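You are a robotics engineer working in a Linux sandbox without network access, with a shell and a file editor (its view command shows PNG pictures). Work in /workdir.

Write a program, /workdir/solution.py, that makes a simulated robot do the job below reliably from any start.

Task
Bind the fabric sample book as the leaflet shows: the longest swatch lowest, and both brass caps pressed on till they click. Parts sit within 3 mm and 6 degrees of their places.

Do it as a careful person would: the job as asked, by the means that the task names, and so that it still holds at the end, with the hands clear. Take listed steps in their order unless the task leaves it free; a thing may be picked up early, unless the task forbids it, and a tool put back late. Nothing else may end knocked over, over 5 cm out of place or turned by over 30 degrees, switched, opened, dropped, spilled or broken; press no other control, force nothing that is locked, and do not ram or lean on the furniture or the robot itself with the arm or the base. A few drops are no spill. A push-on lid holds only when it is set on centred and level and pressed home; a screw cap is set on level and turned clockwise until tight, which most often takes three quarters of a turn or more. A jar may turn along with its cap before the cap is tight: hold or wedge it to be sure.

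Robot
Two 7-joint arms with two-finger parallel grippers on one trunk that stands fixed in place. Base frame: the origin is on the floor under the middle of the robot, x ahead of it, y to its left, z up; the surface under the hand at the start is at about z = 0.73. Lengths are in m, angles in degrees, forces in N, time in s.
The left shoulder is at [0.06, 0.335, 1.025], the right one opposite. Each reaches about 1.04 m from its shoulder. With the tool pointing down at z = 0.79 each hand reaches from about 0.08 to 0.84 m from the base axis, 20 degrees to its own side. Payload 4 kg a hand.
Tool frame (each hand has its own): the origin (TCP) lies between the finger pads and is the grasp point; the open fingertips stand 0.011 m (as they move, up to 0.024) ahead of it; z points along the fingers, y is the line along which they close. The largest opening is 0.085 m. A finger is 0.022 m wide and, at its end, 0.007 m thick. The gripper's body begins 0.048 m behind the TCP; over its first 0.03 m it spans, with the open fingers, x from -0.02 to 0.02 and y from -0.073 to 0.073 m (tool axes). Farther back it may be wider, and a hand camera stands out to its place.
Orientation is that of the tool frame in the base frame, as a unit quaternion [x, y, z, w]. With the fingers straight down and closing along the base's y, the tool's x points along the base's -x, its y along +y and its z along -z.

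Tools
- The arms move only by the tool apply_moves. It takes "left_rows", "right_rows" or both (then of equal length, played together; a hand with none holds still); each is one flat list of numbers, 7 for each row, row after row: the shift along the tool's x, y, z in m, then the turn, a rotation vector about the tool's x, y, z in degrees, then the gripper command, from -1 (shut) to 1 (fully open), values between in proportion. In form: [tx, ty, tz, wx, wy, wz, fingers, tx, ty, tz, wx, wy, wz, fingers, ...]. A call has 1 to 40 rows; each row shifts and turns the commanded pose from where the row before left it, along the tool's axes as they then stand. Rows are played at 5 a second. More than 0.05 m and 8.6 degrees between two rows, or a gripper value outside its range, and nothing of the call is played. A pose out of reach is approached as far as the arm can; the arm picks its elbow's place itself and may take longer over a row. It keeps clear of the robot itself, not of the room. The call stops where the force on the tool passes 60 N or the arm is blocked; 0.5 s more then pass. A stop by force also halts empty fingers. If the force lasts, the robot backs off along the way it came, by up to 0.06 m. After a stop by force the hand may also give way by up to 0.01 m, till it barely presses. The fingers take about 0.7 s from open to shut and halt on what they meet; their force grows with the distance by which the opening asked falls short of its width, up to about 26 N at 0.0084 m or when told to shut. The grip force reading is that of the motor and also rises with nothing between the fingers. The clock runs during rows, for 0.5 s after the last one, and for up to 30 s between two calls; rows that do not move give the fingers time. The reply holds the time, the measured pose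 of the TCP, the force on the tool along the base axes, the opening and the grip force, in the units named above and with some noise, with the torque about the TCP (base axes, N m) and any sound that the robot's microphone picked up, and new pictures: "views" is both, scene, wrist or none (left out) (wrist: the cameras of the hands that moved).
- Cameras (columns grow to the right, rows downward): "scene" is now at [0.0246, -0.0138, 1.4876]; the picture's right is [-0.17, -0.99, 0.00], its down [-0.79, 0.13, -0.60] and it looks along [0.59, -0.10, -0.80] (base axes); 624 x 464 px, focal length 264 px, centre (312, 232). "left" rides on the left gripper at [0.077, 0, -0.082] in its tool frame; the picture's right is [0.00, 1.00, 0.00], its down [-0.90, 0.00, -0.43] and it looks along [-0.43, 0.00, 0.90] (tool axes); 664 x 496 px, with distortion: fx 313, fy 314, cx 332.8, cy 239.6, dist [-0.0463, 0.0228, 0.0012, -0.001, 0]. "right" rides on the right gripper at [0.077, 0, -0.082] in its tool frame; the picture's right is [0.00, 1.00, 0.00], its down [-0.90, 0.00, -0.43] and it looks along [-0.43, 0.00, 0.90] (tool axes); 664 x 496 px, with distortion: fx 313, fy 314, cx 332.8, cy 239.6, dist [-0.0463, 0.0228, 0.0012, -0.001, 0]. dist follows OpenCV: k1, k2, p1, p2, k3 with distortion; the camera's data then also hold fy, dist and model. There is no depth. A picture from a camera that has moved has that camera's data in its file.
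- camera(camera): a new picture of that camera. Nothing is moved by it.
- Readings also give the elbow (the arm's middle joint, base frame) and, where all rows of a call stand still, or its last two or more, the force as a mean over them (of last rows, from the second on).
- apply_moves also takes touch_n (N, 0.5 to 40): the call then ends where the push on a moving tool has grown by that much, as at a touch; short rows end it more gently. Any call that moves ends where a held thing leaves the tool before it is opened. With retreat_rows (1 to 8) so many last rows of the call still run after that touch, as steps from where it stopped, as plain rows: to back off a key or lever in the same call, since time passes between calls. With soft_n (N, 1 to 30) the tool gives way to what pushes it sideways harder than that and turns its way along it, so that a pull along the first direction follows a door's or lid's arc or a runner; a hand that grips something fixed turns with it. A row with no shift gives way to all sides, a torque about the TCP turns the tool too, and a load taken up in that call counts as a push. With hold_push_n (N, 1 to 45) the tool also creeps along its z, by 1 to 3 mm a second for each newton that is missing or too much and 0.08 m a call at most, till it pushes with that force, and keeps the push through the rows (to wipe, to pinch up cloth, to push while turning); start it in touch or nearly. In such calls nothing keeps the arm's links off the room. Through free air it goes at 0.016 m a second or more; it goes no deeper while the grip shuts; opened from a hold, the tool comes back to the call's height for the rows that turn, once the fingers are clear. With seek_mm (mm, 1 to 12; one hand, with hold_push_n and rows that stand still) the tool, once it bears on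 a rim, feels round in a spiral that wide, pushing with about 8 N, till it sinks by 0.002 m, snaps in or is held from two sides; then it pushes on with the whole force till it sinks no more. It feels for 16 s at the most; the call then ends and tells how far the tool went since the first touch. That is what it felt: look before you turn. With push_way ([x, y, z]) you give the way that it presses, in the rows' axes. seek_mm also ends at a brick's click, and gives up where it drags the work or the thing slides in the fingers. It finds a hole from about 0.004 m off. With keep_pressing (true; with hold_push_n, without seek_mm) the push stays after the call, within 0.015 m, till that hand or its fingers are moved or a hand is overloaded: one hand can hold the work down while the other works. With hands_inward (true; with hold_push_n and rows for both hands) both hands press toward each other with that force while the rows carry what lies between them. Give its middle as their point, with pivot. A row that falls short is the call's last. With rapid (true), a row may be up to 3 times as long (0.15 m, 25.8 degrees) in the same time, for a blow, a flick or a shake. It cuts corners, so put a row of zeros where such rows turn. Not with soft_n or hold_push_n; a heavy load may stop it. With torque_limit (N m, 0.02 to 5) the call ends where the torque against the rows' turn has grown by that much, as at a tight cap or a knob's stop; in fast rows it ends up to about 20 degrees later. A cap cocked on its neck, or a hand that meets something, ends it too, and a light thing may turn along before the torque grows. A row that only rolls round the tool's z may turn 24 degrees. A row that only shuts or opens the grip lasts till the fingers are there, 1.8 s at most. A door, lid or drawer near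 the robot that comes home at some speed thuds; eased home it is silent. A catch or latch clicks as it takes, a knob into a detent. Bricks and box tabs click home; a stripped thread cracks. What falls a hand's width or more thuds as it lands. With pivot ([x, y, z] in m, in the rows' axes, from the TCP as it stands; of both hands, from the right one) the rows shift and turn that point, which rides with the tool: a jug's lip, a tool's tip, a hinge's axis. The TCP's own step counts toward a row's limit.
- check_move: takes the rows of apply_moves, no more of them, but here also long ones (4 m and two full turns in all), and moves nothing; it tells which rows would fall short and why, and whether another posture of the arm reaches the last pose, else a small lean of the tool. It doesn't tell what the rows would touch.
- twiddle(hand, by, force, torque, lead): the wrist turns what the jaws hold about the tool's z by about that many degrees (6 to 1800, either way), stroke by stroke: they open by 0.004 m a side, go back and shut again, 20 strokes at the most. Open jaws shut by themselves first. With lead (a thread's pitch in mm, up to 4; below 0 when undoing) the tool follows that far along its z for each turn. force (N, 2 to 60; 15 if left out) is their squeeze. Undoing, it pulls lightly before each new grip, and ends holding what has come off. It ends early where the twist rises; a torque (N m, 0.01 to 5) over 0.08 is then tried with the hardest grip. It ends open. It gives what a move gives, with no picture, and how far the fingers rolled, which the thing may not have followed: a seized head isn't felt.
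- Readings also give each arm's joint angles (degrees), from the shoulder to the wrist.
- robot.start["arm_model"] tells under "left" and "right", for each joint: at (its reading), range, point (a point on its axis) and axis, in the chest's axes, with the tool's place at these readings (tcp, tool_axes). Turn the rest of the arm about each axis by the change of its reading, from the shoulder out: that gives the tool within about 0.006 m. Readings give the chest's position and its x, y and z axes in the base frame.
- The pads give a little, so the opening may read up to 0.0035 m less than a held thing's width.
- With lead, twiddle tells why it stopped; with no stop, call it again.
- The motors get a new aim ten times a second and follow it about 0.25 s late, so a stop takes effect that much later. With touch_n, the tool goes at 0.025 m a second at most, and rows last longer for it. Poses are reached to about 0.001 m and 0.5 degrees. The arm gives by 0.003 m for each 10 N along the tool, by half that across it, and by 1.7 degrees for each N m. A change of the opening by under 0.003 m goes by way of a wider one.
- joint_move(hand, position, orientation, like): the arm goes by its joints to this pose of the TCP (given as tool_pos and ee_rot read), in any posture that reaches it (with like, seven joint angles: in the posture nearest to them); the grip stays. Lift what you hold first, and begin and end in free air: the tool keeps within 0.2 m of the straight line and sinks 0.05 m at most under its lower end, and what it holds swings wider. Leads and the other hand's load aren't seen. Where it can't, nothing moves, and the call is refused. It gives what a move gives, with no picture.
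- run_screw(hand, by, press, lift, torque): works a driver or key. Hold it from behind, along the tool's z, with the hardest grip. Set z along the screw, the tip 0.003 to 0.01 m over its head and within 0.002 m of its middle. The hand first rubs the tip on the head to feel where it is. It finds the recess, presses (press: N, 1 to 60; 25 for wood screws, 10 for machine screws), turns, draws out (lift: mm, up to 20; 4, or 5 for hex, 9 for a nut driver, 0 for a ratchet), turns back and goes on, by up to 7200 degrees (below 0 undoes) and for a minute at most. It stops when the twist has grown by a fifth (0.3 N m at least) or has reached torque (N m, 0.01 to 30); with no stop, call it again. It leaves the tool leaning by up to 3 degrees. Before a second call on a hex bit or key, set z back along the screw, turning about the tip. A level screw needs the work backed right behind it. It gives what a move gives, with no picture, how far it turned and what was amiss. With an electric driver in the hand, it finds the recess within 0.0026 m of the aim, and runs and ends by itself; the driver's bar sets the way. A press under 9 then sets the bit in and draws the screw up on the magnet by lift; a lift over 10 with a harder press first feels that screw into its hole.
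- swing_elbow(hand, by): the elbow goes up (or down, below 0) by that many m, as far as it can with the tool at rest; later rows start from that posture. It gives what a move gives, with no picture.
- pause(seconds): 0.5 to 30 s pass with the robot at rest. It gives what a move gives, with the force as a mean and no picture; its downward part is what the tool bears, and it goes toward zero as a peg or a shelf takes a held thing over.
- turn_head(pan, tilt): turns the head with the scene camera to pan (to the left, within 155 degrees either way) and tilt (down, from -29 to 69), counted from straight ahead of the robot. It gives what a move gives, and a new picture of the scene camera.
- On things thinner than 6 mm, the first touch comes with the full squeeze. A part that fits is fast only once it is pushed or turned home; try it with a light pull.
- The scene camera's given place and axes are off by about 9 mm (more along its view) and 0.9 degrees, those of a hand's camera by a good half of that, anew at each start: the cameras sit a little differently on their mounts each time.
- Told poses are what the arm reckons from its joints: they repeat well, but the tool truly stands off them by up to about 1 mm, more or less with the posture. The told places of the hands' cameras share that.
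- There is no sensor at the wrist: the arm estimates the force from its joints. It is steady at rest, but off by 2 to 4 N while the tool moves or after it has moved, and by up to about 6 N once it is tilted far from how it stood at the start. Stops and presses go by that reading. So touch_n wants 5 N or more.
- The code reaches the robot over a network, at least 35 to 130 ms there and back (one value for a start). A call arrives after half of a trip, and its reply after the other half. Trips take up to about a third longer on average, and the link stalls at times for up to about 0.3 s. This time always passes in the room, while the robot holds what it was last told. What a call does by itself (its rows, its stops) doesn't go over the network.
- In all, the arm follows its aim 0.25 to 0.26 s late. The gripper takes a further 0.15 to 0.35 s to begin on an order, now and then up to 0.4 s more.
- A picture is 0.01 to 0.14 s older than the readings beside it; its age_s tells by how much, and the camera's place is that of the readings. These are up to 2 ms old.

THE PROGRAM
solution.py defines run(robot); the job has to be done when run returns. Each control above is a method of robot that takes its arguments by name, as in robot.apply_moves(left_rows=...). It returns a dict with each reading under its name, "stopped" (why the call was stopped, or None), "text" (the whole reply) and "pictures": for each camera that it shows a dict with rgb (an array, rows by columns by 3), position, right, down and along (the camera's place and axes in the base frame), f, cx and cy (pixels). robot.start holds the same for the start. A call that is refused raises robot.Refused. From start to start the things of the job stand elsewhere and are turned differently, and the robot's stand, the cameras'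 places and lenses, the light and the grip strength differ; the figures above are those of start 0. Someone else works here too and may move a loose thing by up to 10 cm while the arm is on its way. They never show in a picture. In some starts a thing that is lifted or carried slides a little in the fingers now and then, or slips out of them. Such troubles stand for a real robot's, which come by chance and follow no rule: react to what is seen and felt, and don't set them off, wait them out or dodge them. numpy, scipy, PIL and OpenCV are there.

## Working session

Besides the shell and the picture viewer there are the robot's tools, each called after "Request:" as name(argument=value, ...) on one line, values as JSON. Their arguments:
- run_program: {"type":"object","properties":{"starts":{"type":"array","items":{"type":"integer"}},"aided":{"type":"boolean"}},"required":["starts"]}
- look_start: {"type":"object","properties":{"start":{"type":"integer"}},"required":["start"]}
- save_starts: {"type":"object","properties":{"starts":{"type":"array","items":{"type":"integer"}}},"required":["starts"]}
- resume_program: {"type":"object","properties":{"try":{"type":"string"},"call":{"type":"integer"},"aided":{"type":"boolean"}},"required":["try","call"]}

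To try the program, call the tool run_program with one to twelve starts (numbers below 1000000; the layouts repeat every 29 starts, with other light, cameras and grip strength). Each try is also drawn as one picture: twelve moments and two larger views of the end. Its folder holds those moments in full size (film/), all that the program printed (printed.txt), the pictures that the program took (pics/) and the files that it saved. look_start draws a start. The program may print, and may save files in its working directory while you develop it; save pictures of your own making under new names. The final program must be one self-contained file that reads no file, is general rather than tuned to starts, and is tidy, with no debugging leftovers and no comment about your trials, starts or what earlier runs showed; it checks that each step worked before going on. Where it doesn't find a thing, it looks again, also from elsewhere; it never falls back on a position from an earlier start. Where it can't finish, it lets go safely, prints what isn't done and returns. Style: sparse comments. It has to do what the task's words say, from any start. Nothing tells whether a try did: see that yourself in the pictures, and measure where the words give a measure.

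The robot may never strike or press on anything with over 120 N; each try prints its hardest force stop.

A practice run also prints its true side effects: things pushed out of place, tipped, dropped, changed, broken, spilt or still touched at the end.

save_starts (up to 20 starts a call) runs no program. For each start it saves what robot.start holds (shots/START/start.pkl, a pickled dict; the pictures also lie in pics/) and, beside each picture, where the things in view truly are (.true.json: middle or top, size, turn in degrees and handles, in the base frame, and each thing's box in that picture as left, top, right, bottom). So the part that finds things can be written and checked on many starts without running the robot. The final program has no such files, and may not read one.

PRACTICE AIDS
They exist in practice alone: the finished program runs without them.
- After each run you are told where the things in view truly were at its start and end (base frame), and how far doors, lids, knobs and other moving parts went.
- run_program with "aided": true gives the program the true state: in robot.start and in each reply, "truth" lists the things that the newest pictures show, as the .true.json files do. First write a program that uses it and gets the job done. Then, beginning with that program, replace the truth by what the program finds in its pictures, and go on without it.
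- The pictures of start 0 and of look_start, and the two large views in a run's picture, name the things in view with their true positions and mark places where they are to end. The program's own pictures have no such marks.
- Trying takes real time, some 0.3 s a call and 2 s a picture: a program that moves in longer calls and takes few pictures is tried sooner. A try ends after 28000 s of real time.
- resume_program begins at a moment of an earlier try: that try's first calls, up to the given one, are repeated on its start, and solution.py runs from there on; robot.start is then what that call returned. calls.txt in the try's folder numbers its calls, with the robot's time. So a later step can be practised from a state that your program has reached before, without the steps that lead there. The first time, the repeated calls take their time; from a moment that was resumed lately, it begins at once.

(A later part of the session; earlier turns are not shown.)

```bash
cd /workdir && wc -l src/*.py && cat build.sh && cat src/a_geom.py src/b_view.py src/c_fit.py
```

```text
  131 src/a_geom.py
   87 src/b_view.py
  132 src/c_fit.py
  160 src/d_find.py
  163 src/e_know.py
  200 src/f_hand.py
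  119 src/g_plan.py
  516 src/h_job.py
 1508 total
#!/bin/bash
# ./build.sh [final | "{'cap': 2}" [seed]]
cd /workdir; cat src/[a-z]_*.py > solution.py
if [ "$1" != final ]; then cat dev.py >> solution.py; echo "_DROPS = ${1:-{\}}; _SEED = ${2:-0}" >> solution.py; fi
python -c "import ast;ast.parse(open('solution.py').read())"; wc -l solution.py
"""Binds the fabric sample book: seven swatches, longest first, the clamp bar, two snap caps."""
import contextlib
import itertools
import re
from collections import namedtuple

import cv2
import numpy as np
from scipy.ndimage import maximum_filter1d
from scipy.optimize import least_squares
from scipy.spatial.transform import Rotation

MM = 0.001
UP = np.array([0.0, 0.0, 1.0])
NOMINAL_TABLE = 0.73
CLEAR_HEIGHT = 70 * MM

# The kit. A plate's frame lies midway between its holes, on its underside, with x toward the
# header's end; the board's lies between the posts on its top; a cap's lies in its mouth.
Part = namedtuple("Part", "name front back half low high tint")


def swatch(name, length, tint):
    return Part(name + " swatch", 13 * MM, (13 - length) * MM, 25 * MM, 0.0, 4.5 * MM, tint)


# A tint is the logarithm of the fabric's colour over that of the white header card.
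SWATCHES = [
    swatch("blue", 160, (-1.07, -0.92, -0.58)),
    swatch("yellow", 143, (-0.25, -0.46, -1.06)),
    swatch("green", 126, (-1.20, -0.81, -0.97)),
    swatch("pink", 109, (-0.18, -0.47, -0.40)),
    swatch("grey", 92, (-0.70, -0.66, -0.58)),
    swatch("red", 75, (-0.46, -1.15, -1.13)),
    swatch("teal", 58, (-1.33, -0.70, -0.59)),
]
BAR = Part("clamp bar", 14 * MM, -14 * MM, 29 * MM, 0.0, 8 * MM, None)
BOARD = Part("back board", 18 * MM, -158 * MM, 35 * MM, -12 * MM, 0.0, None)
CAP = Part("post cap", 7.4 * MM, -7.4 * MM, 7.4 * MM, 0.0, 13 * MM, None)
LAYERS = SWATCHES + [BAR]
HEADER = 13 * MM
HOLE_PITCH = 30 * MM
HOLES = np.array([[0, 0.5, 0], [0, -0.5, 0]]) * HOLE_PITCH
HOLE_RADIUS = 3.5 * MM
BAR_ROUNDING = 0.25 * MM
REST_HEIGHT = 12 * MM
RIBS_HALF = 12 * MM
POST_HEIGHT = 48 * MM
POST_SHAPE = np.array([(39.5, 3.0), (44.0, 3.0), (46.5, 2.4), (48.0, 1.5)]) * MM
CAP_SHAPE = np.array([(0.0, 7.4), (10.5, 7.4), (12.0, 6.3), (13.0, 3.0)]) * MM

# A finger's sections: distance from its tip, half width and thickness.
FINGER = np.array([(0, 11, 7), (19, 11, 11), (36, 14, 14), (45, 19, 31), (75, 19, 36)]) * MM


def frame(pos=(0, 0, 0), yaw=0.0, turn=None):
    pose = np.eye(4)
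    pose[:3, :3] = (Rotation.from_euler("z", yaw, degrees=True) if turn is None else turn).as_matrix()
    pose[:3, 3] = pos
    return pose


def carry(pose, points):
    return np.asarray(points) @ pose[:3, :3].T + pose[:3, 3]


def shifted(pose, by):
    return frame(by) @ pose


def inverse(pose):
    return np.linalg.inv(pose)


def rotation(pose):
    return Rotation.from_matrix(pose[:3, :3])


def yaw_of(pose):
    return float(np.degrees(np.arctan2(pose[1, 0], pose[0, 0])))


def tilt_of(pose):
    return float(np.degrees(np.arccos(np.clip(pose[2, 2], -1, 1))))


def wrap(angle, period=360.0):
    return (angle + period / 2) % period - period / 2


def gap(one, other):
    return float(np.linalg.norm(one[:3, 3] - other[:3, 3]))


def angle_between(one, other):
    return float(np.degrees((rotation(one).inv() * rotation(other)).magnitude()))


def grid(xs, ys, zs):
    return np.array(list(itertools.product(xs, ys, zs)), float)


def circle(radius, count):
    angles = np.arange(count) * 2 * np.pi / count
    return radius * np.stack([np.cos(angles), np.sin(angles), 0 * angles], 1)


def corners_of(part):
    if part is CAP:
        return np.vstack([circle(CAP.half, 12) + UP * z for z in (CAP.low, CAP.high)])
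    return grid((part.back, part.front), (-part.half, part.half), (part.low, part.high))


def middle_of(part, pose):
    return carry(pose, [(part.front + part.back) / 2, 0, (part.low + part.high) / 2])


def finger_reach(width):
    """How far the fingertips stand ahead of the TCP; they swing on a parallel linkage."""
    return 11 * MM + 0.965 * (np.sqrt(0.0571 ** 2 - (width / 2 - 4.9 * MM) ** 2) - 0.043)


def finger_boxes(width):
    """Corner points of convex pieces that cover both fingers, in the tool frame."""
    tip, boxes = finger_reach(width), []
    for side in (1, -1):
        rings = [grid((-x, x), (side * width / 2, side * (width / 2 + y)), [tip - z]) for z, x, y in FINGER]
        boxes += [np.vstack(pair) for pair in zip(rings, rings[1:])]
    return boxes


class View:
    """One picture of a hand camera, with the correction of its mount and the colour that it gives white."""

    def __init__(self, picture, tool, width, mount, white):
        self.picture, self.tool, self.width, self.white = picture, tool, width, white
        axes = np.array([picture["right"], picture["down"], picture["along"]]).T
        self.told = frame(picture["position"], turn=Rotation.from_matrix(axes))
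        self.rgb = cv2.GaussianBlur(np.asarray(picture["rgb"], np.float32), (0, 0), 0.7)
        self.colour = np.log(self.rgb + 10)
        self.brass = self.colour[..., 1] - self.colour[..., 2]
        self.set_mount(mount)

    def set_mount(self, mount):
        self.pose = self.mounted(mount)
        self.eye = self.pose[:3, 3]
        self.clear = np.ones(self.brass.shape, np.float32)
        self.clear[:3] = self.clear[-3:] = self.clear[:, :3] = self.clear[:, -3:] = 0
        body = grid((-0.02, 0.02), (-0.073, 0.073), (-0.075, -0.046))
        for box in finger_boxes(self.width) + [body]:
            self.paint(self.clear, carry(self.tool, box))
        if not np.any(mount):
            self.clear = cv2.erode(self.clear, np.ones((15, 15), np.uint8))

    def mounted(self, mount):
        return self.told @ frame(mount[:3], turn=Rotation.from_rotvec(mount[3:]))

    def paint(self, mask, points):
        """Blanks the convex outline of these points."""
        hull = cv2.convexHull(np.round(self.project(points, lens=False)).astype(np.int32))
        cv2.fillConvexPoly(mask, hull, 0)

    def project(self, points, pose=None, lens=True):
        pose, pic = self.pose if pose is None else pose, self.picture
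        local = (points - pose[:3, 3]) @ pose[:3, :3]
        depth = np.maximum(local[..., 2], 0.01)
        x, y = local[..., 0] / depth, local[..., 1] / depth
        k1, k2, p1, p2, k3 = pic.get("dist", (0,) * 5)
        r2 = np.minimum(x * x + y * y, 2.0 if lens else 1.0)
        gain = 1 + r2 * (k1 + r2 * (k2 + r2 * k3))
        x, y = (x * gain + 2 * p1 * x * y + p2 * (r2 + 2 * x * x), y * gain + p1 * (r2 + 2 * y * y) + 2 * p2 * x * y)
        return np.stack([pic["f"] * x + pic["cx"], pic.get("fy", pic["f"]) * y + pic["cy"]], -1)

    def pixel_size(self, point):
        return float(np.linalg.norm(point - self.eye)) / self.picture["f"]

    def read(self, image, pixels):
        flat = np.asarray(pixels, np.float32).reshape(-1, pixels.shape[-2], 2)
        values = cv2.remap(image, flat, None, cv2.INTER_LINEAR, borderMode=cv2.BORDER_REPLICATE)
        return values.reshape(pixels.shape[:-1] + image.shape[2:])

    def look_up(self, image, points):
        """The image's values at those of the points that are in sight."""
        pixels = self.project(points)
        return self.read(image, pixels)[self.read(self.clear, pixels) > 0.99]

    def raised(self, point, height):
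        """The point at this height on the line of sight through the given one."""
        return self.eye + (point - self.eye) * (height - self.eye[2]) / (point[2] - self.eye[2])


class Plan:
    """A view redrawn from straight above, true to scale at one height."""

    def __init__(self, view, height, cell):
        self.cell, self.height = cell, height
        span = min(1.25 * (view.eye[2] - height), 0.45)
        self.corner = view.eye[:2] - span
        steps = np.arange(int(2 * span / cell)) * cell
        points = np.stack(np.broadcast_arrays(self.corner[0] + steps[None], self.corner[1] + steps[:, None], height), -1)
        pixels = view.project(points)
        self.colour, self.brass = view.read(view.colour, pixels), view.read(view.brass, pixels)
        self.clear = (view.read(view.clear, pixels) > 0.99).astype(np.uint8)

    def point(self, column, row):
        return np.array([self.corner[0] + column * self.cell, self.corner[1] + row * self.cell, self.height])

    def ring(self, image, radius, count):
        return np.stack([np.roll(image, (int(round(y)), int(round(x))), (0, 1))
                         for x, y, _ in circle(radius / self.cell, count)])

    def peaks(self, score, floor, apart, most):
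        size = int(apart / self.cell) | 1
        rows, columns = np.nonzero((score > floor) & (score >= cv2.dilate(score, np.ones((size, size), np.uint8))))
        order = np.argsort(-score[rows, columns])[:most]
        return [(self.point(columns[i], rows[i]), float(score[rows[i], columns[i]])) for i in order]


# An outline is a function of (pose, view). It gives points in the part's frame and the outward
# directions there in the picture, and whether the edge is one of brass.
def plate_outline(plate):
    corners = np.array([(plate.front, -plate.half), (plate.front, plate.half),
                        (plate.back, plate.half), (plate.back, -plate.half)])
    if plate is BAR:
        corners -= np.sign(corners) * BAR_ROUNDING

    def line(start, end, z):
        length = np.linalg.norm(end - start)
        along = (end - start) / length
        steps = np.linspace(3 * MM, length - 3 * MM, int(np.clip(length / (3 * MM), 8, 28)))[:, None]
        return np.c_[start + steps * along, np.full(len(steps), z)], np.tile([*along, 0], (len(steps), 1))

    def outline(pose, view):
        eye, pieces = carry(inverse(pose), view.eye), []
        for start, end in zip(corners, np.roll(corners, -1, 0)):
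            facing = (eye[:2] - start) @ [end[1] - start[1], start[0] - end[0]] > 0
            pieces.append(line(start, end, plate.low if facing else plate.high))
        if plate.tint is not None:
            pieces.append(line(np.array([-HEADER, plate.half]), np.array([-HEADER, -plate.half]), plate.high))
        # A hole shows by its bore in white card, and by its chamfer in dark wood.
        rim = circle(1.0, 12)
        ring = 4.3 * MM * rim + UP * plate.high if plate is BAR else HOLE_RADIUS * rim + UP * plate.high / 2
        pieces += [(hole + ring, np.cross(UP, rim)) for hole in HOLES if plate is not BOARD]
        points, along = (np.vstack(part) for part in zip(*pieces))
        step = view.project(carry(pose, points + MM * along)) - view.project(carry(pose, points))
        return points, np.c_[-step[:, 1], step[:, 0]] / np.linalg.norm(step, axis=1)[:, None], False

    return outline


def brass_outline(shape, at=(0, 0, 0)):
    surface = np.vstack([circle(radius, 48) + UP * z for z, radius in shape]) + at
    directions = circle(1.0, 32)[:, :2]

    def outline(pose, view):
        outermost = np.argmax(view.project(carry(pose, surface)) @ directions.T, 0)
        return surface[outermost], directions, True

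    return outline


def post_outline(hole):
    whole = brass_outline(POST_SHAPE, hole)

    def outline(pose, view):
        points, normals, _ = whole(pose, view)
        foot, top = view.project(carry(pose, hole + np.outer(POST_SHAPE[[0, -1], 0], UP)))
        keep = normals @ (top - foot) > -0.2 * np.linalg.norm(top - foot) - 1.3
        return points[keep], normals[keep], True

    return outline


def seek_edges(view, pose, outline, reach):
    """Looks across the outline for edges. Gives the points, normals, edge pixels and their strengths."""
    points, normals, brass = outline(pose, view)
    world = carry(pose, points)
    pixels = view.project(world)
    seen = view.read(view.clear, pixels) > 0.99
    if not seen.any():
        return points[:0], normals[:0], pixels[:0], np.zeros(0)
    points, normals, pixels = points[seen], normals[seen], pixels[seen]
    span = max(reach / view.pixel_size(world[seen].mean(0)), 2.0)
    steps = np.arange(-int(2 * span) - 3, int(2 * span) + 4) / 2
    lines = pixels[:, None] + steps[None, :, None] * normals[:, None]
    sideways = normals[:, None, ::-1] * [1, -1]
    profile = np.mean([view.read(view.rgb, lines + k * sideways) for k in (-1, 0, 1)], 0)
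    change = np.linalg.norm(profile[:, :-4] - profile[:, 4:], axis=2)
    level = np.linalg.norm(profile, axis=2).mean(1) + 25
    if brass:
        # Highlights make edges inside the brass; only those where the brass ends are kept.
        inside = np.maximum.accumulate(view.read(view.brass, lines)[:, ::-1], 1)[:, ::-1]
        inside = np.minimum(inside, inside[:, -1:] + 0.6)
        fall = inside[:, :-4] - inside[:, 4:]
        change = fall * level[:, None] if reach > 2 * MM else change * np.clip(maximum_filter1d(fall, 3) / 0.2, 0, 1)
    steps = steps[2:-2]
    inner = change[:, 1:-1]
    peaks = np.where((inner >= change[:, :-2]) & (inner >= change[:, 2:]), inner, 0)
    best = np.argmax(np.tanh(peaks / (0.25 * level[:, None])) * np.exp(-0.5 * (steps[1:-1] / span) ** 2), 1)
    rows = np.arange(len(points))
    before, at, after = (change[rows, best + k] for k in range(3))
    offset = steps[best + 1] + np.clip(0.25 * (before - after) / np.minimum(before - 2 * at + after, -1e-6), -0.5, 0.5)
    strength = np.clip((peaks[rows, best] / level - 0.04) / 0.08, 0, 1)
    return points, normals, pixels + offset[:, None] * normals, strength


def nudged(pose, change):
    moved = pose.copy()
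    moved[:3, :3] = Rotation.from_rotvec(change[3:]).as_matrix() @ pose[:3, :3]
    moved[:3, 3] += change[:3]
    return moved


def slack(level, height, tilt, yaw):
    """How far a guessed pose may be off, in mm and degrees."""
    return np.r_[np.array([level, level, height]) * MM, np.radians([tilt, tilt, yaw])]


Fit = namedtuple("Fit", "pose score count")


def fit(outlines, guess, view, sigma, reaches=(4, 2.5, 1.5, 1)):
    """Lays the outlines on the edges in the view. The score is the share of points that lie on one."""
    change = np.zeros(6)
    for reach in reaches:
        pose = nudged(guess, change)
        found = [seek_edges(view, pose, outline, reach * MM) for outline in outlines]
        points, normals, edges, strength = (np.concatenate(column) for column in zip(*found))
        if len(strength) < 8:
            return Fit(guess, 0.0, 0)
        trials = np.stack([carry(nudged(guess, change + 1e-5 * axis), points) for axis in np.eye(7, 6)])
        misses = ((view.project(trials) - edges) * normals).sum(2)
        miss, slope = misses[6], (misses[:6] - misses[6]).T / 1e-5
        pixel, step = view.pixel_size(pose[:3, 3]), np.zeros(6)
        for share in (1.0, 0.6, 0.4, 0.3, 0.3):
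            scale = max(share * reach * MM / pixel, 0.6)
            weight = strength / (1 + ((miss + slope @ step) / scale) ** 2) ** 2
            step = -np.linalg.solve(slope.T @ (weight[:, None] * slope) + np.diag(sigma ** -2.0),
                                    slope.T @ (weight * miss) + change / sigma ** 2)
        change = change + step
    pose, brass = nudged(guess, change), outlines[0](pose, view)[2]
    support = (np.abs(miss + slope @ step) < max((0.9 if brass else 0.6) * MM / pixel, 1.0)) * (strength > 0.25)
    if brass:
        # Brass in its own shadow has no edge in brightness, but still one in colour.
        across = np.array([-2.0, -1.0, 2.0])[:, None, None] * max(MM / pixel, 1.3) * normals
        values = view.read(view.brass, view.project(carry(pose, points)) + across)
        support = np.maximum(support, 0.6 * (values[:2].max(0) - values[2] > 0.2))
    return Fit(pose, float(np.mean(support)), len(strength))
```

```bash
cd /workdir && cat src/d_find.py src/e_know.py
```

```text
def hole_pixel(view, point):
    """The middle of the dark hole near this point of a header, or None."""
    pixel, radius = view.project(point), HOLE_RADIUS / view.pixel_size(point)
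    steps = np.arange(-2.0, 2.01, 0.1) * radius
    offsets = np.stack(np.meshgrid(steps, steps), -1)
    distance = np.linalg.norm(offsets, axis=2) / radius
    for _ in range(3):
        if view.read(view.clear, pixel + offsets).min() < 0.99:
            return None
        light = view.read(view.rgb, pixel + offsets).mean(2)
        white, dark = np.median(light[distance > 1.6]), np.percentile(light[distance < 1.0], 60)
        if dark > 0.8 * white:
            return None
        weight = np.clip((0.88 * white - light) / (0.88 * white - dark), 0, 1) * (distance < 1.7)
        pixel = pixel + (weight[..., None] * offsets).sum((0, 1)) / weight.sum()
    return pixel


def card_colours(view, pose):
    card = np.vstack([grid((-9, 9), (-20, -12, -4, 4, 12, 20), [4.5]), grid([0], (-6, 0, 6), [4.5])])
    return view.look_up(view.colour, carry(pose, card * MM))


def cloth_colours(view, pose):
    """The colours of lengthwise strips of the fabric next to the header."""
    points = carry(pose, grid(np.arange(-40, -17, 2.2), np.arange(-18, 19, 3), [4.5]) * MM).reshape(-1, 13, 3)
    pixels = view.project(points)
    colours, seen = view.read(view.colour, pixels), view.read(view.clear, pixels) > 0.99
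    return np.array([np.median(colours[seen[:, k], k], 0) for k in range(13) if seen[:, k].sum() > 3])


def is_even(view, pose):
    """Whether a plain card and a plain cloth lie where the pose says; shadows may fall on them."""
    card, cloth = card_colours(view, pose), cloth_colours(view, pose)
    if len(card) < 8 or len(cloth) < 5 or np.ptp(np.percentile(card.mean(1), (10, 90))) > 0.55:
        return False
    return all(np.percentile(np.ptp(colours - np.median(colours, 0), axis=1), 85) < 0.17 for colours in (card, cloth))


def tint_names(view, pose):
    """The swatches whose tint comes into question at this pose, the likeliest first."""
    card, cloth = card_colours(view, pose), cloth_colours(view, pose)
    if len(card) < 4 or len(cloth) < 3:
        return []
    misses = np.median(cloth, 0) - np.median(card, 0) - np.array([plate.tint for plate in SWATCHES])
    shade = misses.mean(1)
    misses = np.hypot(np.linalg.norm(misses - shade[:, None], axis=1), 0.4 * shade)
    return [SWATCHES[index] for index in np.argsort(misses) if misses[index] < min(0.6, 1.6 * misses.min())]


def ends_there(view, pose, plate):
    """Whether the fabric ends at the plate's length; None if that place is out of sight."""
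    line = grid([plate.back], np.linspace(-0.02, 0.02, 11), [plate.high / 2])
    inside, outside = (view.project(carry(pose, line + [step, 0, 0])) for step in (4.5 * MM, -4.5 * MM))
    seen = np.minimum(view.read(view.clear, inside), view.read(view.clear, outside)) > 0.99
    if seen.sum() < 6:
        return None
    inside, outside = view.read(view.colour, inside)[seen], view.read(view.colour, outside)[seen]
    return np.median(np.abs(inside - outside).max(1)) > 0.13


def hole_pairs(view, table):
    """Points on the lines of sight to two dark holes that may belong to one header."""
    plan = Plan(view, table + REST_HEIGHT + 2 * MM, MM)
    light = cv2.GaussianBlur(plan.colour.mean(2), (0, 0), 1.0)
    ring = plan.ring(light, 7 * MM, 12)
    score = (1.5 * ring.min(0) - 0.5 * ring.max(0) - light) * cv2.erode(plan.clear, np.ones((11, 11), np.uint8))
    holes = []
    for point, _ in plan.peaks(score, 0.08, 9 * MM, 60):
        pixel = hole_pixel(view, point)
        if pixel is not None:
            slope = (view.project(point + MM * np.eye(3)[:2]) - view.project(point)).T
            holes.append(point + MM * np.r_[np.linalg.solve(slope, pixel - view.project(point)), 0])
    return [pair for pair in itertools.combinations(holes, 2) if 0.5 < np.linalg.norm(pair[0] - pair[1]) / HOLE_PITCH < 1.5]


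def header_poses(view, table, pair, roll, pitch):
    """The poses with this roll and pitch whose holes lie on the two lines of sight."""
    heights = table + np.arange(-0.02, 0.075, 0.5 * MM)[:, None]
    rise = HOLE_PITCH / 2 * np.sin(np.radians(roll))
    one, other = view.raised(pair[0], heights + rise), view.raised(pair[1], heights - rise)
    misses = np.abs(np.linalg.norm(one - other, axis=1) - HOLE_PITCH)
    best = np.argmin(np.maximum(misses, 0.025 * HOLE_PITCH) + 1e-4 * np.abs(heights[:, 0] - pair[0][2]))
    if misses[best] > 0.03 * HOLE_PITCH:
        return []
    yaw = np.degrees(np.arctan2(*(one - other)[best, 1::-1])) - 90
    pose = frame((one + other)[best] / 2, turn=Rotation.from_euler("ZXY", [yaw, roll, pitch], degrees=True))
    return [pose @ frame(-UP * 2 * MM, turn) for turn in (0, 180)]


def dark_rectangles(view, plate, height, most=6):
    """Poses at which the plate's outline lies on edges that are darker inside, best first."""
    cell = 1.5 * MM
    plan = Plan(view, height, cell)
    light = cv2.GaussianBlur(plan.colour[..., 1], (0, 0), 0.7)
    clear = cv2.erode(plan.clear, np.ones((5, 5), np.uint8)).astype(np.float32)
    slopes = [cv2.Sobel(light, cv2.CV_32F, *order, scale=0.25) for order in ((1, 0), (0, 1))]
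    length, width = (plate.front - plate.back) / cell, 2 * plate.half / cell
    size = light.shape[::-1]
    best, best_yaw = np.zeros_like(light), np.zeros_like(light)
    for yaw in np.arange(0, 180, 2.0 if plate is BOARD else 5.0):
        turn = cv2.getRotationMatrix2D((size[0] / 2, size[1] / 2), yaw, 1.0)
        cos, sin = np.cos(np.radians(yaw)), np.sin(np.radians(yaw))
        seen = cv2.warpAffine(clear, turn, size)
        sides = []
        for slope, axis, half, box in ((cos * slopes[0] + sin * slopes[1], 1, length / 2, (1, int(width - 3) | 1)),
                                       (cos * slopes[1] - sin * slopes[0], 0, width / 2, (int(length - 3) | 1, 1))):
            slope = cv2.warpAffine(slope.astype(np.float32), turn, size)
            for sign in (1, -1):
                edge = np.clip(sign * slope / 0.15, -0.5, 1) * seen + 0.25 * (1 - seen)
                edge = cv2.dilate(cv2.blur(edge, box), np.ones((3, 3), np.uint8))
                sides.append(np.roll(edge, -sign * int(round(half)), axis))
        score = cv2.warpAffine(0.6 * np.mean(sides, 0) + 0.4 * np.min(sides, 0), turn, size, flags=cv2.WARP_INVERSE_MAP)
        best_yaw[score > best] = yaw
        best = np.maximum(best, score)
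    poses = []
    for point, _ in plan.peaks(cv2.GaussianBlur(best, (0, 0), 0.8), 0.3, 15 * MM, most):
        column, row = np.round((point[:2] - plan.corner) / cell).astype(int)
        poses.append(frame(point - UP * plate.high, best_yaw[row, column]))
    return poses


def walnut_share(view, pose, plate):
    """The share of the plate that has the dull red-brown of the board and the bar; the board's middle may be covered."""
    rim = plate.half - 4 * MM
    shares = []
    for ys in [(-rim, rim)] + [(-5 * MM, 5 * MM)] * (plate is BAR):
        points = grid(np.linspace(plate.back + 4 * MM, plate.front - 4 * MM, 9), ys, [plate.high])
        red, yellow = -np.diff(view.look_up(view.colour, carry(pose, points)) - view.white, axis=1).T
        if len(red) > 3:
            shares.append(np.mean((red - yellow > 0.03) & (red - yellow < 0.35) & (red > 0.1) & (red < 0.6)))
    return min(shares, default=0.0)


def is_brass(view, pose):
    """Tells a real cap from the paler ones drawn on the leaflet."""
    inside = np.vstack([circle(radius * MM, 12) + UP * z * MM for radius in (0, 2, 4, 5.5) for z in (3, 6, 9, 11)])
    yellow = view.look_up(view.brass, carry(pose, inside)) - view.white[1] + view.white[2]
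    return len(yellow) > 20 and np.percentile(yellow, 90) > 0.78


def shows_bore(view, pose):
    """From -1 to 1: whether the dark bore is there, if a cap at this pose turns its mouth to the camera."""
    facing = -pose[:3, 2] @ (view.eye - pose[:3, 3]) / np.linalg.norm(view.eye - pose[:3, 3])
    bore, rim = (view.look_up(view.colour, carry(pose, circle(radius * MM, 12))) for radius in (1.3, 5.3))
    if facing < 0.25 or min(len(bore), len(rim)) < 9:
        return 0.0
    return float(np.clip((np.median(rim[:, 0]) - np.median(bore[:, 0])) / 0.15 - 1, -1, 1))


def cap_guesses(view, table):
    """Places of brass blobs of a cap's size that stand free."""
    plan = Plan(view, table + 8 * MM, 1.5 * MM)
    filled = cv2.morphologyEx(plan.brass, cv2.MORPH_CLOSE, np.ones((5, 5), np.uint8))
    core = cv2.GaussianBlur(np.minimum(filled, np.median(plan.brass) + 0.7), (0, 0), 3.0)
    around = np.sort(plan.ring(cv2.GaussianBlur(plan.brass, (0, 0), 1.0), 15 * MM, 16), 0)[-4]
    score = (core - around) * cv2.erode(plan.clear, np.ones((9, 9), np.uint8))
    return [(point - UP * 8 * MM, value) for point, value in plan.peaks(score, 0.2, 18 * MM, 8)]


def outline_of(part):
    return brass_outline(CAP_SHAPE) if part is CAP else plate_outline(part)


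def looks_like(view, pose, part):
    """Whether the colours at this pose may be the part's."""
    if part in SWATCHES:
        return part in tint_names(view, pose)
    return part is CAP or walnut_share(view, pose, part) > 0.55


def is_right_length(view, pose, part):
    """A swatch whose end is hidden has to be plain from its tint."""
    if part not in SWATCHES:
        return True
    ends = ends_there(view, pose, part)
    return tint_names(view, pose) == [part] if ends is None else ends


def refit(view, part, guesses, sigma):
    """The best fit of the part near one of the guesses, or None. The earlier guesses are the likelier."""
    best, needed = None, 0.55
    for guess, reaches in [(guesses[0], (1.5, 1, 1))] + [(guess, (4, 2.5, 1.5, 1)) for guess in guesses]:
        found = fit([outline_of(part)], guess, view, sigma, reaches)
        if found.score > needed and found.count > 15 and looks_like(view, found.pose, part) \
                and is_right_length(view, found.pose, part):
            best, needed = found, found.score + 0.04
            if best.score > 0.9:
                break
    return best


def see_swatches(view, table):
    """All swatches in the view that lie about level, as (part, fit)."""
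    found = []
    for pair in hole_pairs(view, table):
        fits = [(plate, refit(view, plate, [pose], slack(3, 5, 3, 3)))
                for pose in header_poses(view, table, pair, 0, 0) if is_even(view, pose) for plate in tint_names(view, pose)]
        fits = [(plate, result) for plate, result in fits if result and result.score > 0.7]
        found += sorted(fits, key=lambda item: item[1].score ** 2 * item[1].count)[-1:]
    return found


def likeliest(view, part, guesses, table, sigma):
    """The best fit from the most promising of many guesses."""
    guesses = [pose for pose in guesses if carry(pose, corners_of(part))[:, 2].min() > table - 8 * MM
               and looks_like(view, pose, part)]
    rough = sorted((fit([outline_of(part)], pose, view, sigma, (4, 2)) for pose in guesses), key=lambda result: -result.score)
    return refit(view, part, [result.pose for result in rough[:5]], sigma) if rough else None


def see_fallen_swatch(view, table, plate):
    """The swatch, at whatever slant it lies, or None."""
    slants = list(itertools.product(range(-72, 73, 12), range(-36, 37, 12)))
    guesses = [pose for pair in hole_pairs(view, table) for slant in slants for pose in header_poses(view, table, pair, *slant)]
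    found = likeliest(view, plate, [pose for pose in guesses if is_even(view, pose)], table, slack(3, 4, 6, 4))
    return found if found and found.score > 0.7 else None


def see_bar(view, table):
    """The bar, or None. Its shadow may draw a first guess aside, and a slant shows only faintly."""
    guesses = [pose @ frame(shift) for pose in dark_rectangles(view, BAR, table + REST_HEIGHT + BAR.high / 2)
               if walnut_share(view, pose, BAR) > 0.3 for shift in grid(*[(0, -0.006, 0.006)] * 2, [BAR.high / 2])]
    found = likeliest(view, BAR, guesses, table, slack(3, 6, 0.5, 4))
    if not found or found.score < 0.7:
        turns = [frame(turn=Rotation.from_rotvec(slant, degrees=True)) for slant in circle(20, 8)]
        slanted = likeliest(view, BAR, [pose @ turn for pose in guesses for turn in turns], table, slack(3, 6, 5, 4))
        if slanted and slanted.score > (found.score + 0.15 if found else 0.7):
            found = slanted
    return found if found and found.score > 0.6 and found.count > 28 else None


def fit_posts(view, board, capped=()):
    """The board's pose from its two posts, or None."""
    seat = UP * sum(part.high for part in LAYERS)
    outlines = [brass_outline(CAP_SHAPE, hole + seat) if index in capped else post_outline(hole)
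                for index, hole in enumerate(HOLES)]
    for shift in sorted(grid(*[(0, -0.005, 0.005)] * 2, [0]), key=np.linalg.norm):
        result = fit(outlines, shifted(board, shift), view, slack(3, 0.3, 0.1, 3))
        if result.score > 0.7 and result.count > 24:
            return result
    return None


def see_boards(view, table, capped=()):
    found = []
    for pose in dark_rectangles(view, BOARD, table - BOARD.low, 3):
        for turn in (0, 180):
            guess = pose @ frame(yaw=turn) @ frame((-(BOARD.front + BOARD.back) / 2, 0, 0))
            result = fit([plate_outline(BOARD)], guess, view, slack(3, 1, 0.3, 2))
            if result.score > 0.45 and result.count > 45 and looks_like(view, result.pose, BOARD):
                posts = fit_posts(view, result.pose, capped)
                if posts:
                    found.append(Fit(frame(posts.pose[:3, 3], yaw_of(result.pose)), result.score, result.count))
    return found


def cap_poses(middle):
    """The ways in which a cap may lie: upright, upside down, or on its side."""
    turns = [(0, 0), (0, 180)] + [(yaw, -90) for yaw in range(0, 360, 30)]
    return [frame(middle, turn=Rotation.from_euler("ZY", turn, degrees=True)) @ frame(-UP * CAP.high / 2) for turn in turns]


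def see_caps(view, table, any_way=False):
    caps = []
    for point, _ in cap_guesses(view, table):
        if is_brass(view, frame(point)):
            found = refit(view, CAP, [frame(point)], slack(3, 0.5, 1, 1))
            if any_way and not (found and found.score > 0.9):
                found = likeliest(view, CAP, cap_poses(middle_of(CAP, frame(point))), table, slack(3, 8, 3, 10))
            if found and found.score > 0.77 and found.count > 20 and is_brass(view, found.pose):
                caps.append(found)
    return caps


def crossing(lines):
    """The point where most of these lines of sight, each an eye and a point, meet; or None."""
    eyes = np.array([eye for eye, _ in lines])
    ways = np.array([(point - eye) / np.linalg.norm(point - eye) for eye, point in lines])
    across = np.eye(3) - ways[:, :, None] * ways[:, None]
    point = np.linalg.lstsq(across.sum(0), np.einsum("nij,nj->i", across, eyes), rcond=None)[0]
    misses = np.linalg.norm(np.einsum("nij,nj->ni", across, point - eyes), axis=1)
    if misses.max() < 2 * MM:
        return point
    return crossing([line for line, miss in zip(lines, misses) if miss < misses.max()]) if len(lines) > 2 else None


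def see_strayed_cap(views, near, table):
    """The pose of the cap near this point, from views of several sides; or None."""
    lines = []
    for view in views:
        points = [view.raised(middle_of(CAP, found.pose), near[2]) for found in see_caps(view, table, True)]
        points = sorted((point for point in points if np.linalg.norm(point - near) < 0.03), key=lambda p: np.linalg.norm(p - near))
        lines += [(view.eye, point) for point in points[:1]]
    middle = crossing(lines) if len(lines) > 1 else None
    if middle is None or not -2 * MM < middle[2] - table < CLEAR_HEIGHT:
        return None
    ranked = []
    for pose in cap_poses(middle):
        fits = [fit([outline_of(CAP)], pose, view, slack(1, 0.3, 1, 10), (2, 1.2, 1)) for view in views]
        score = sum(found.score + 0.3 * shows_bore(view, found.pose) for view, found in zip(views, fits))
        turn = np.average([wrap(yaw_of(found.pose @ inverse(pose))) for found in fits], weights=[f.score ** 4 + 1e-6 for f in fits])
        ranked.append((score, frame(middle, turn if tilt_of(pose) > 1 else 0) @ shifted(pose, -middle)))
    return max(ranked, key=lambda item: item[0])[1]


def steadied(view, part, found, likely, tilt):
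    """The fit at the likely pose's height, unless the free one is clearly better: depth shows only faintly."""
    steady = fit([outline_of(part)], likely, view, slack(3, 0.02, tilt, 2), (2.5, 1.5, 1))
    return steady if steady.score > found.score - 0.08 else found


def levelled(view, part, found, levels):
    """The fit's pose without its small errors, if the part lies flat on one of these levels."""
    height = min(levels, key=lambda level: abs(level - found.pose[2, 3]))
    flat, above = frame(view.raised(found.pose[:3, 3], height), yaw_of(found.pose)), found.pose[2, 3] - height
    if tilt_of(found.pose) > 4 or abs(above) > 7 * MM:
        return found.pose
    if above < 3 * MM or (part is BAR and steadied(view, part, found, flat, 0.02) is not found):
        return flat
    return found.pose
```

```bash
cd /workdir && cat src/f_hand.py src/g_plan.py
```

```text
class Trouble(Exception):
    """A step did not work out."""


class Stuck(Trouble):
    """An arm fell short of its goal."""


def attitude(heading, lean, roll=0.0):
    """Fingers down and leaning toward the heading; the camera is on the heading's side."""
    return Rotation.from_euler("ZYX", [heading, -lean, 180 + roll], degrees=True)


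class Hand:
    def __init__(self, robot, side):
        self.robot, self.side = robot, side
        self.outward = 1 if side == "left" else -1
        self.shoulder = np.array([0.06, 0.335 * self.outward, robot.start["chest position"][2]])
        self.note(robot.start)
        self.load, self.held = None, None
        self.opening = self.width
        self.posture = [float(angle) for angle in robot.start[side + "_joint angles"]]
        self.mount, self.white, self.table = np.zeros(6), np.zeros(3), NOMINAL_TABLE
        self.camera = inverse(self.pose) @ self.view(robot.start).pose
        self.heard, self.lag = [], 0.0

    def note(self, reply):
        self.pose = frame(reply[self.side + "_tool_pos"], turn=Rotation.from_quat(reply[self.side + "_ee_rot"]))
        self.width = reply[self.side + "_gripper_width"]

    def angles(self, pose):
        """Heading, lean and roll, with the heading counted within the wrist's range."""
        heading, pitch, roll = (rotation(pose) * attitude(0, 0).inv()).as_euler("ZYX", degrees=True)
        middle = -35 * self.outward
        return np.array([middle + wrap(heading - middle), -pitch, roll])

    def strain(self, pose):
        """Zero for a pose within easy reach, over 1 for one out of reach."""
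        stretch = np.linalg.norm(carry(pose, [0, 0, -0.3095]) - self.shoulder)
        twist = abs(self.angles(pose)[0] + 35 * self.outward)
        return max(0.0, (stretch - 0.68) / 0.045, (0.36 - stretch) / 0.06, (twist - 140) / 25)

    def lowest(self, pose):
        """The height of the lowest corner of the fingers and of their load."""
        width = min(self.opening, self.width)
        points = grid((-0.011, 0.011), (-width / 2 - 0.007, width / 2 + 0.007), [finger_reach(width)])
        if self.load:
            points = np.vstack([points, carry(self.held, corners_of(self.load))])
        return carry(pose, points)[:, 2].min()

    def call(self, control, **arguments):
        try:
            reply = control(**arguments)
        except self.robot.Refused as refusal:
            raise Trouble(f"a move was refused: {refusal}") from refusal
        self.note(reply)
        self.heard += re.findall(r"snap|click|pop", " ".join(re.findall(r"heard:.*", reply["text"])))
        if self.load and not self.grips(self.load):
            name, self.load = self.load.name, None
            raise Trouble(f"the {name} slipped out of the fingers")
        return reply

    def play(self, rows, **options):
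        """Plays the rows and tells whether they were stopped."""
        fingers = float(np.clip(2 * self.opening / 0.085 - 1, -1, 1))
        for first in range(0, len(rows), 40):
            flat = [float(value) for row in rows[first:first + 40] for value in (*row, fingers)]
            if self.call(self.robot.apply_moves, **{self.side + "_rows": flat}, **options)["stopped"]:
                return True
        return False

    def grips(self, part):
        return self.width > max(2 * part.half - 3 * MM, 0.008)

    def step(self, goal, stride=0.04, wait=1, **options):
        aim, self.lag = shifted(self.pose, -UP * self.lag), 0.0
        start, end = self.angles(aim), self.angles(goal)
        count = int(max(gap(aim, goal) / stride, np.abs(end - start).sum() / 8)) + 1
        way = [frame(aim[:3, 3] + share * (goal - aim)[:3, 3], turn=attitude(*(start + share * (end - start))))
               for share in np.linspace(0, 1, count + 1)]
        steps = [inverse(before) @ after for before, after in zip(way, way[1:])]
        rows = [np.r_[step[:3, 3], np.degrees(rotation(step).as_rotvec())] for step in steps]
        return self.play(rows + [np.zeros(6)] * wait, **options)

    def move(self, goal, within=4 * MM, stride=0.04):
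        """Goes to the pose through free air, and corrects until it is there."""
        for _ in range(4):
            stopped = self.step(goal, stride)
            if not stopped and gap(self.pose, goal) < within and angle_between(self.pose, goal) < within / MM:
                return
            if stopped:
                break
        if gap(self.pose, goal) > 5 * MM or angle_between(self.pose, goal) > 4:
            raise Stuck(f"the {self.side} arm did not get where it should")

    def feel(self, goal, force=6):
        """Goes down toward the pose until it touches; gives how far it stayed short."""
        stopped = self.step(goal, 0.02, 0, touch_n=force)
        short = self.pose[2, 3] - goal[2, 3]
        self.lag = short if short > 1 * MM and not stopped else 0.0
        return short

    def wriggle(self):
        rim = np.vstack([np.zeros(3), circle(1.2 * MM, 6), [1.2 * MM, 0, 0], np.zeros(3)])
        self.play([np.r_[step, 0, 0, 0] for step in np.diff(rim, axis=0) @ self.pose[:3, :3]])

    def press(self, force):
        down = self.pose[:3, :3].T @ -UP
        self.play([np.zeros(6)] * 10, hold_push_n=force, push_way=[float(value) for value in down])

    def set_fingers(self, opening):
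        self.opening = opening
        self.play([np.zeros(6)])

    def let_go(self, opening):
        self.load = None
        self.set_fingers(opening)

    def above(self, pose):
        """The pose, raised if need be till the fingers and their load clear the posts."""
        return shifted(pose, UP * max(self.table + CLEAR_HEIGHT - self.lowest(pose), 0))

    def rise(self):
        if gap(self.above(self.pose), self.pose) > 3 * MM:
            self.move(self.above(self.pose), stride=0.02)

    def travel(self, goal, opening=None, within=4 * MM):
        self.rise()
        self.opening = self.opening if opening is None else opening
        try:
            self.move(self.above(goal), within)
        except Stuck:
            self.unwind()
            self.move(self.above(goal), within)

    def home(self):
        return frame([0.42, 0.40 * self.outward, self.table + 0.24], turn=attitude(0, 20))

    def park(self):
        if gap(self.pose, self.home()) > 0.02 or angle_between(self.pose, self.home()) > 10:
            self.travel(self.home(), within=0.01)

    def unwind(self):
        """Takes an arm that has run into a joint's limit back to an easy posture."""
        home = self.home()
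        self.step(shifted(self.pose, UP * max(home[2, 3] - self.pose[2, 3], 0)))
        self.call(self.robot.joint_move, hand=self.side, position=home[:3, 3].tolist(),
                  orientation=rotation(home).as_quat().tolist(), like=self.posture)

    def viewpoint(self, target, distance, heading, lean):
        """The tool's pose from which the camera looks at the target."""
        pose = frame(turn=attitude(heading, lean))
        return shifted(pose, target - carry(pose @ self.camera, [0, 0, distance]))

    def view(self, reply):
        return View(reply["pictures"][self.side], self.pose, self.width + (5 * MM if self.load else 0), self.mount, self.white)

    def look(self):
        return self.view(self.robot.camera(camera=self.side))


Sight = namedtuple("Sight", "view pose pixels white")


def sight_headers(view, table):
    """The headers that the view shows from steeply above, with the pixels of their holes."""
    sights = []
    for _, found in see_swatches(view, table):
        pixels = [hole_pixel(view, hole) for hole in carry(found.pose, HOLES + UP * SWATCHES[0].high)]
        steep = view.eye[2] - table > np.linalg.norm((view.eye - found.pose[:3, 3])[:2])
        if steep and all(pixel is not None for pixel in pixels):
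            sights.append(Sight(view, found.pose, np.array(pixels), np.median(card_colours(view, found.pose), 0)))
    return sights


def calibrate(sights, table, doubt):
    """The camera's true mount, its white and the table's height, from headers seen in several views."""
    sightings, places = [], []
    for view, pose, pixels, _ in sights:
        same = [index for index, place in enumerate(places) if gap(place, pose) < 0.03 and angle_between(place, pose) < 20]
        places += [] if same else [pose]
        sightings.append((view, same[0] if same else len(places) - 1, pixels))
    if len(sightings) < len(places) + 8:
        return None

    def misses(trial):
        holes = [carry(frame([x, y, trial[6] + REST_HEIGHT + SWATCHES[0].high], np.degrees(yaw)), HOLES)
                 for x, y, yaw in trial[7:].reshape(-1, 3)]
        seen = [view.project(holes[index], view.mounted(trial[:6])) - pixels for view, index, pixels in sightings]
        return np.r_[np.ravel(seen), 0.3 * trial[:6] / slack(8, 8, 1, 1), 0.3 * (trial[6] - table) / doubt]

    values = np.r_[np.zeros(6), table, np.ravel([[*pose[:2, 3], np.radians(yaw_of(pose))] for pose in places])]
    for loss in ("soft_l1", "cauchy"):
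        result = least_squares(misses, values, loss=loss, f_scale=0.5, x_scale="jac", max_nfev=30)
        values = result.x
    if np.percentile(np.abs(result.fun), 75) > 0.7:
        return None
    return values[:6], np.median([sight.white for sight in sights], 0), values[6]


Grasp = namedtuple("Grasp", "hand part lying tool opening")


def hold(part, lean, back, depth):
    """The tool's pose in the part's frame: gripping that far behind its origin, and that far under it."""
    sin, cos = np.sin(np.radians(lean)), np.cos(np.radians(lean))
    lead = np.sign(sin) * min(17 * MM * abs(sin), 11 * MM * cos - 3.5 * MM)
    tip = frame([lead - back, 0, 11 * MM * abs(sin) - depth], turn=attitude(0, lean))
    return tip @ frame([0, 0, -finger_reach(2 * part.half)])


def rim_points(part, pose):
    """Points along the part's upper rim."""
    if part is CAP:
        return carry(pose, corners_of(CAP))
    xs, ys = np.linspace(part.back, part.front, 30), np.linspace(-part.half, part.half, 12)
    return carry(pose, np.vstack([grid(xs, ys[[0, -1]], [part.high]), grid(xs[[0, -1]], ys, [part.high])]))


def clearance(tool, opening, closed, obstacles):
    """How near the hand comes to the obstacles as it goes down to the pose and closes."""
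    near = obstacles[np.linalg.norm((obstacles - tool[:3, 3])[:, :2], axis=1) < 0.18]
    swept = np.vstack([near - UP * rise * MM for rise in (0, 5, 11, 19, 30, 45)] + [tool[:3, 3] - UP])
    x, y, z = carry(inverse(tool), swept).T
    back = finger_reach(closed) - z
    half, thick = (np.interp(back, FINGER[:, 0], FINGER[:, k]) for k in (1, 2))
    fingers = np.max([np.abs(x) - half, np.abs(y) - opening / 2 - thick, closed / 2 - np.abs(y), -back], 0)
    body = np.max([np.abs(x) - 0.022, np.abs(y) - 0.073, z + 0.048], 0)
    wrist = np.maximum(np.hypot(x, y) - 0.045, z + 0.078)
    camera = np.linalg.norm([x - 0.077, y, z + 0.092], axis=0) - 0.033
    return float(np.min([fingers, body, wrist, camera]))


def crowding(tool, opening, closed, obstacles):
    room = clearance(tool, opening, closed, obstacles)
    return max(5 * MM - room, 0) / (1.5 * MM) + 5 * (room < 0) if room > -2.5 * MM else np.inf


def effort(hand, tool, tried=()):
    """A cost for the pose: low within easy reach of this arm, high where a grip has failed."""
    strain, heading = hand.strain(tool), hand.angles(tool)[0]
    failures = sum(gap(tool, other) < 8 * MM and angle_between(tool, other) < 30 for other in tried)
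    return 3 * strain ** 2 + abs(heading) / 300 + abs(tool[1, 3] - hand.shoulder[1]) + 1.5 * failures if strain < 1 else np.inf


def roomiest(options, openings, obstacles):
    """Of options that are a cost, a grasp and more, the best once its room is counted."""
    best, least = None, 25.0
    for cost, grasp, *more in sorted(options, key=lambda option: option[0]):
        for rank, opening in enumerate(openings):
            if cost + 0.5 * rank < least:
                total = cost + 0.5 * rank + crowding(grasp.tool, opening, 2 * grasp.part.half, obstacles)
                if total < least:
                    best, least = (grasp._replace(opening=opening), *more), total
    if best is None:
        raise Trouble("it lies where no arm can take it")
    return best


def grasp_choices(part):
    """The turns about the vertical, the grip places and the openings that suit a part."""
    if part is CAP:
        return range(-180, 180, 20), [0.0], [30 * MM, 24 * MM]
    openings = 2 * part.half + np.array([16, 10, 6]) * MM
    if part is BAR:
        return (0, 180), [0.0], openings
    return [0], np.arange(15 * MM, 0.8 * -part.back, 10 * MM), openings


def choose_grasp(hands, part, lying, depth, seat, obstacles, tried):
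    """The arm and grip that reach both the part and its seat, with the most room."""
    turns, backs, openings = grasp_choices(part)
    # A shallow grip on a swatch holds best with the fingers nearly upright, near its middle.
    best_lean, best_back = (10, -0.4 * (part.front + part.back)) if part in SWATCHES and depth < 0 else (20, backs[0])
    tips = grid((-0.011, 0.011), (-part.half - 0.012, part.half + 0.012), [finger_reach(2 * part.half)])
    options = []
    for hand, lean, back, turn in itertools.product(hands, (20, 27, 13, 34, 6, 41, 0), backs, turns):
        pose, grip = lying @ frame(yaw=turn), hold(part, lean, back, depth)
        tool = pose @ grip
        tool = shifted(tool, UP * max(hand.table + 0.7 * MM - carry(tool, tips)[:, 2].min(), 0))
        cost = (effort(hand, tool, tried) + 3 * hand.strain(seat @ grip) ** 2 + abs(lean - best_lean) / 14
                + abs(back - best_back) / 0.04 + max(abs(hand.angles(tool)[1] - 20) - 25, 0) / 5)
        if hand.strain(seat @ grip) < 1:
            options.append((cost, Grasp(hand, part, pose, tool, None)))
    return roomiest(options, openings, obstacles)[0]


def choose_turnover(hands, lying, places, obstacles, tried):
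    """A grip on a strayed cap, and the pose to let it go in at a free place, a step nearer to upright.

    A cap falls onto the nearest of its flat poses. One on its side is easiest to stand up with its mouth ahead.
    """
    mouth, middle = -lying[:3, 2], middle_of(CAP, lying)
    on_side = abs(mouth[2]) < 0.7
    footing = frame(middle - UP * CAP.half, np.degrees(np.arctan2(mouth[1], mouth[0])))
    options = []
    for hand in hands:
        releases = [frame(place[:3, 3] + UP * 9 * MM, turn=attitude(heading, lean)) @ frame([0, 0, -0.021])
                    for place in places for heading in range(-180, 180, 30) for lean in range(-28, 60, 7)]
        costs = np.array([effort(hand, tool) + max(abs(hand.angles(tool)[1] - 12) - 25, 0) / 15 for tool in releases])
        costs += [crowding(tool, 22 * MM, 0, obstacles) if cost < np.inf else 0 for tool, cost in zip(releases, costs)]
        turns = np.array(releases)[:, :3, :3]
        for lean, turn, back, depth in itertools.product(range(-21, 50, 7), range(0, 360, 90 if on_side else 20),
                                                         np.array([0, 4, -4]) * MM, np.array([-1, -9.5]) * MM):
            if depth < -CAP.half and on_side and turn % 180 == 0:
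                continue
            tool = footing @ frame(yaw=turn) @ hold(CAP, lean, back, depth)
            ahead, _, rise = (turns @ (tool[:3, :3].T @ mouth)).T
            slant = np.degrees(np.arcsin(np.clip(rise, -1, 1)))
            totals = costs + np.select([slant < -64, np.abs(slant) > 26], [(slant + 90) / 20, np.inf],
                                       np.abs(slant) / 20 + 4.5 + 2 * (1 - ahead))
            best = np.argmin(totals)
            cost = totals[best] + effort(hand, tool, tried) + abs(lean - 14) / 30 + abs(back) / 0.006 - depth / 0.004
            pose = frame(turn=rotation(releases[best])) @ inverse(tool) @ lying
            pose = shifted(pose, carry(releases[best], [0, 0, 0.021]) - middle_of(CAP, pose))
            options.append((cost, Grasp(hand, CAP, lying, tool, None), pose))
    return roomiest(options, grasp_choices(CAP)[2], obstacles)
```

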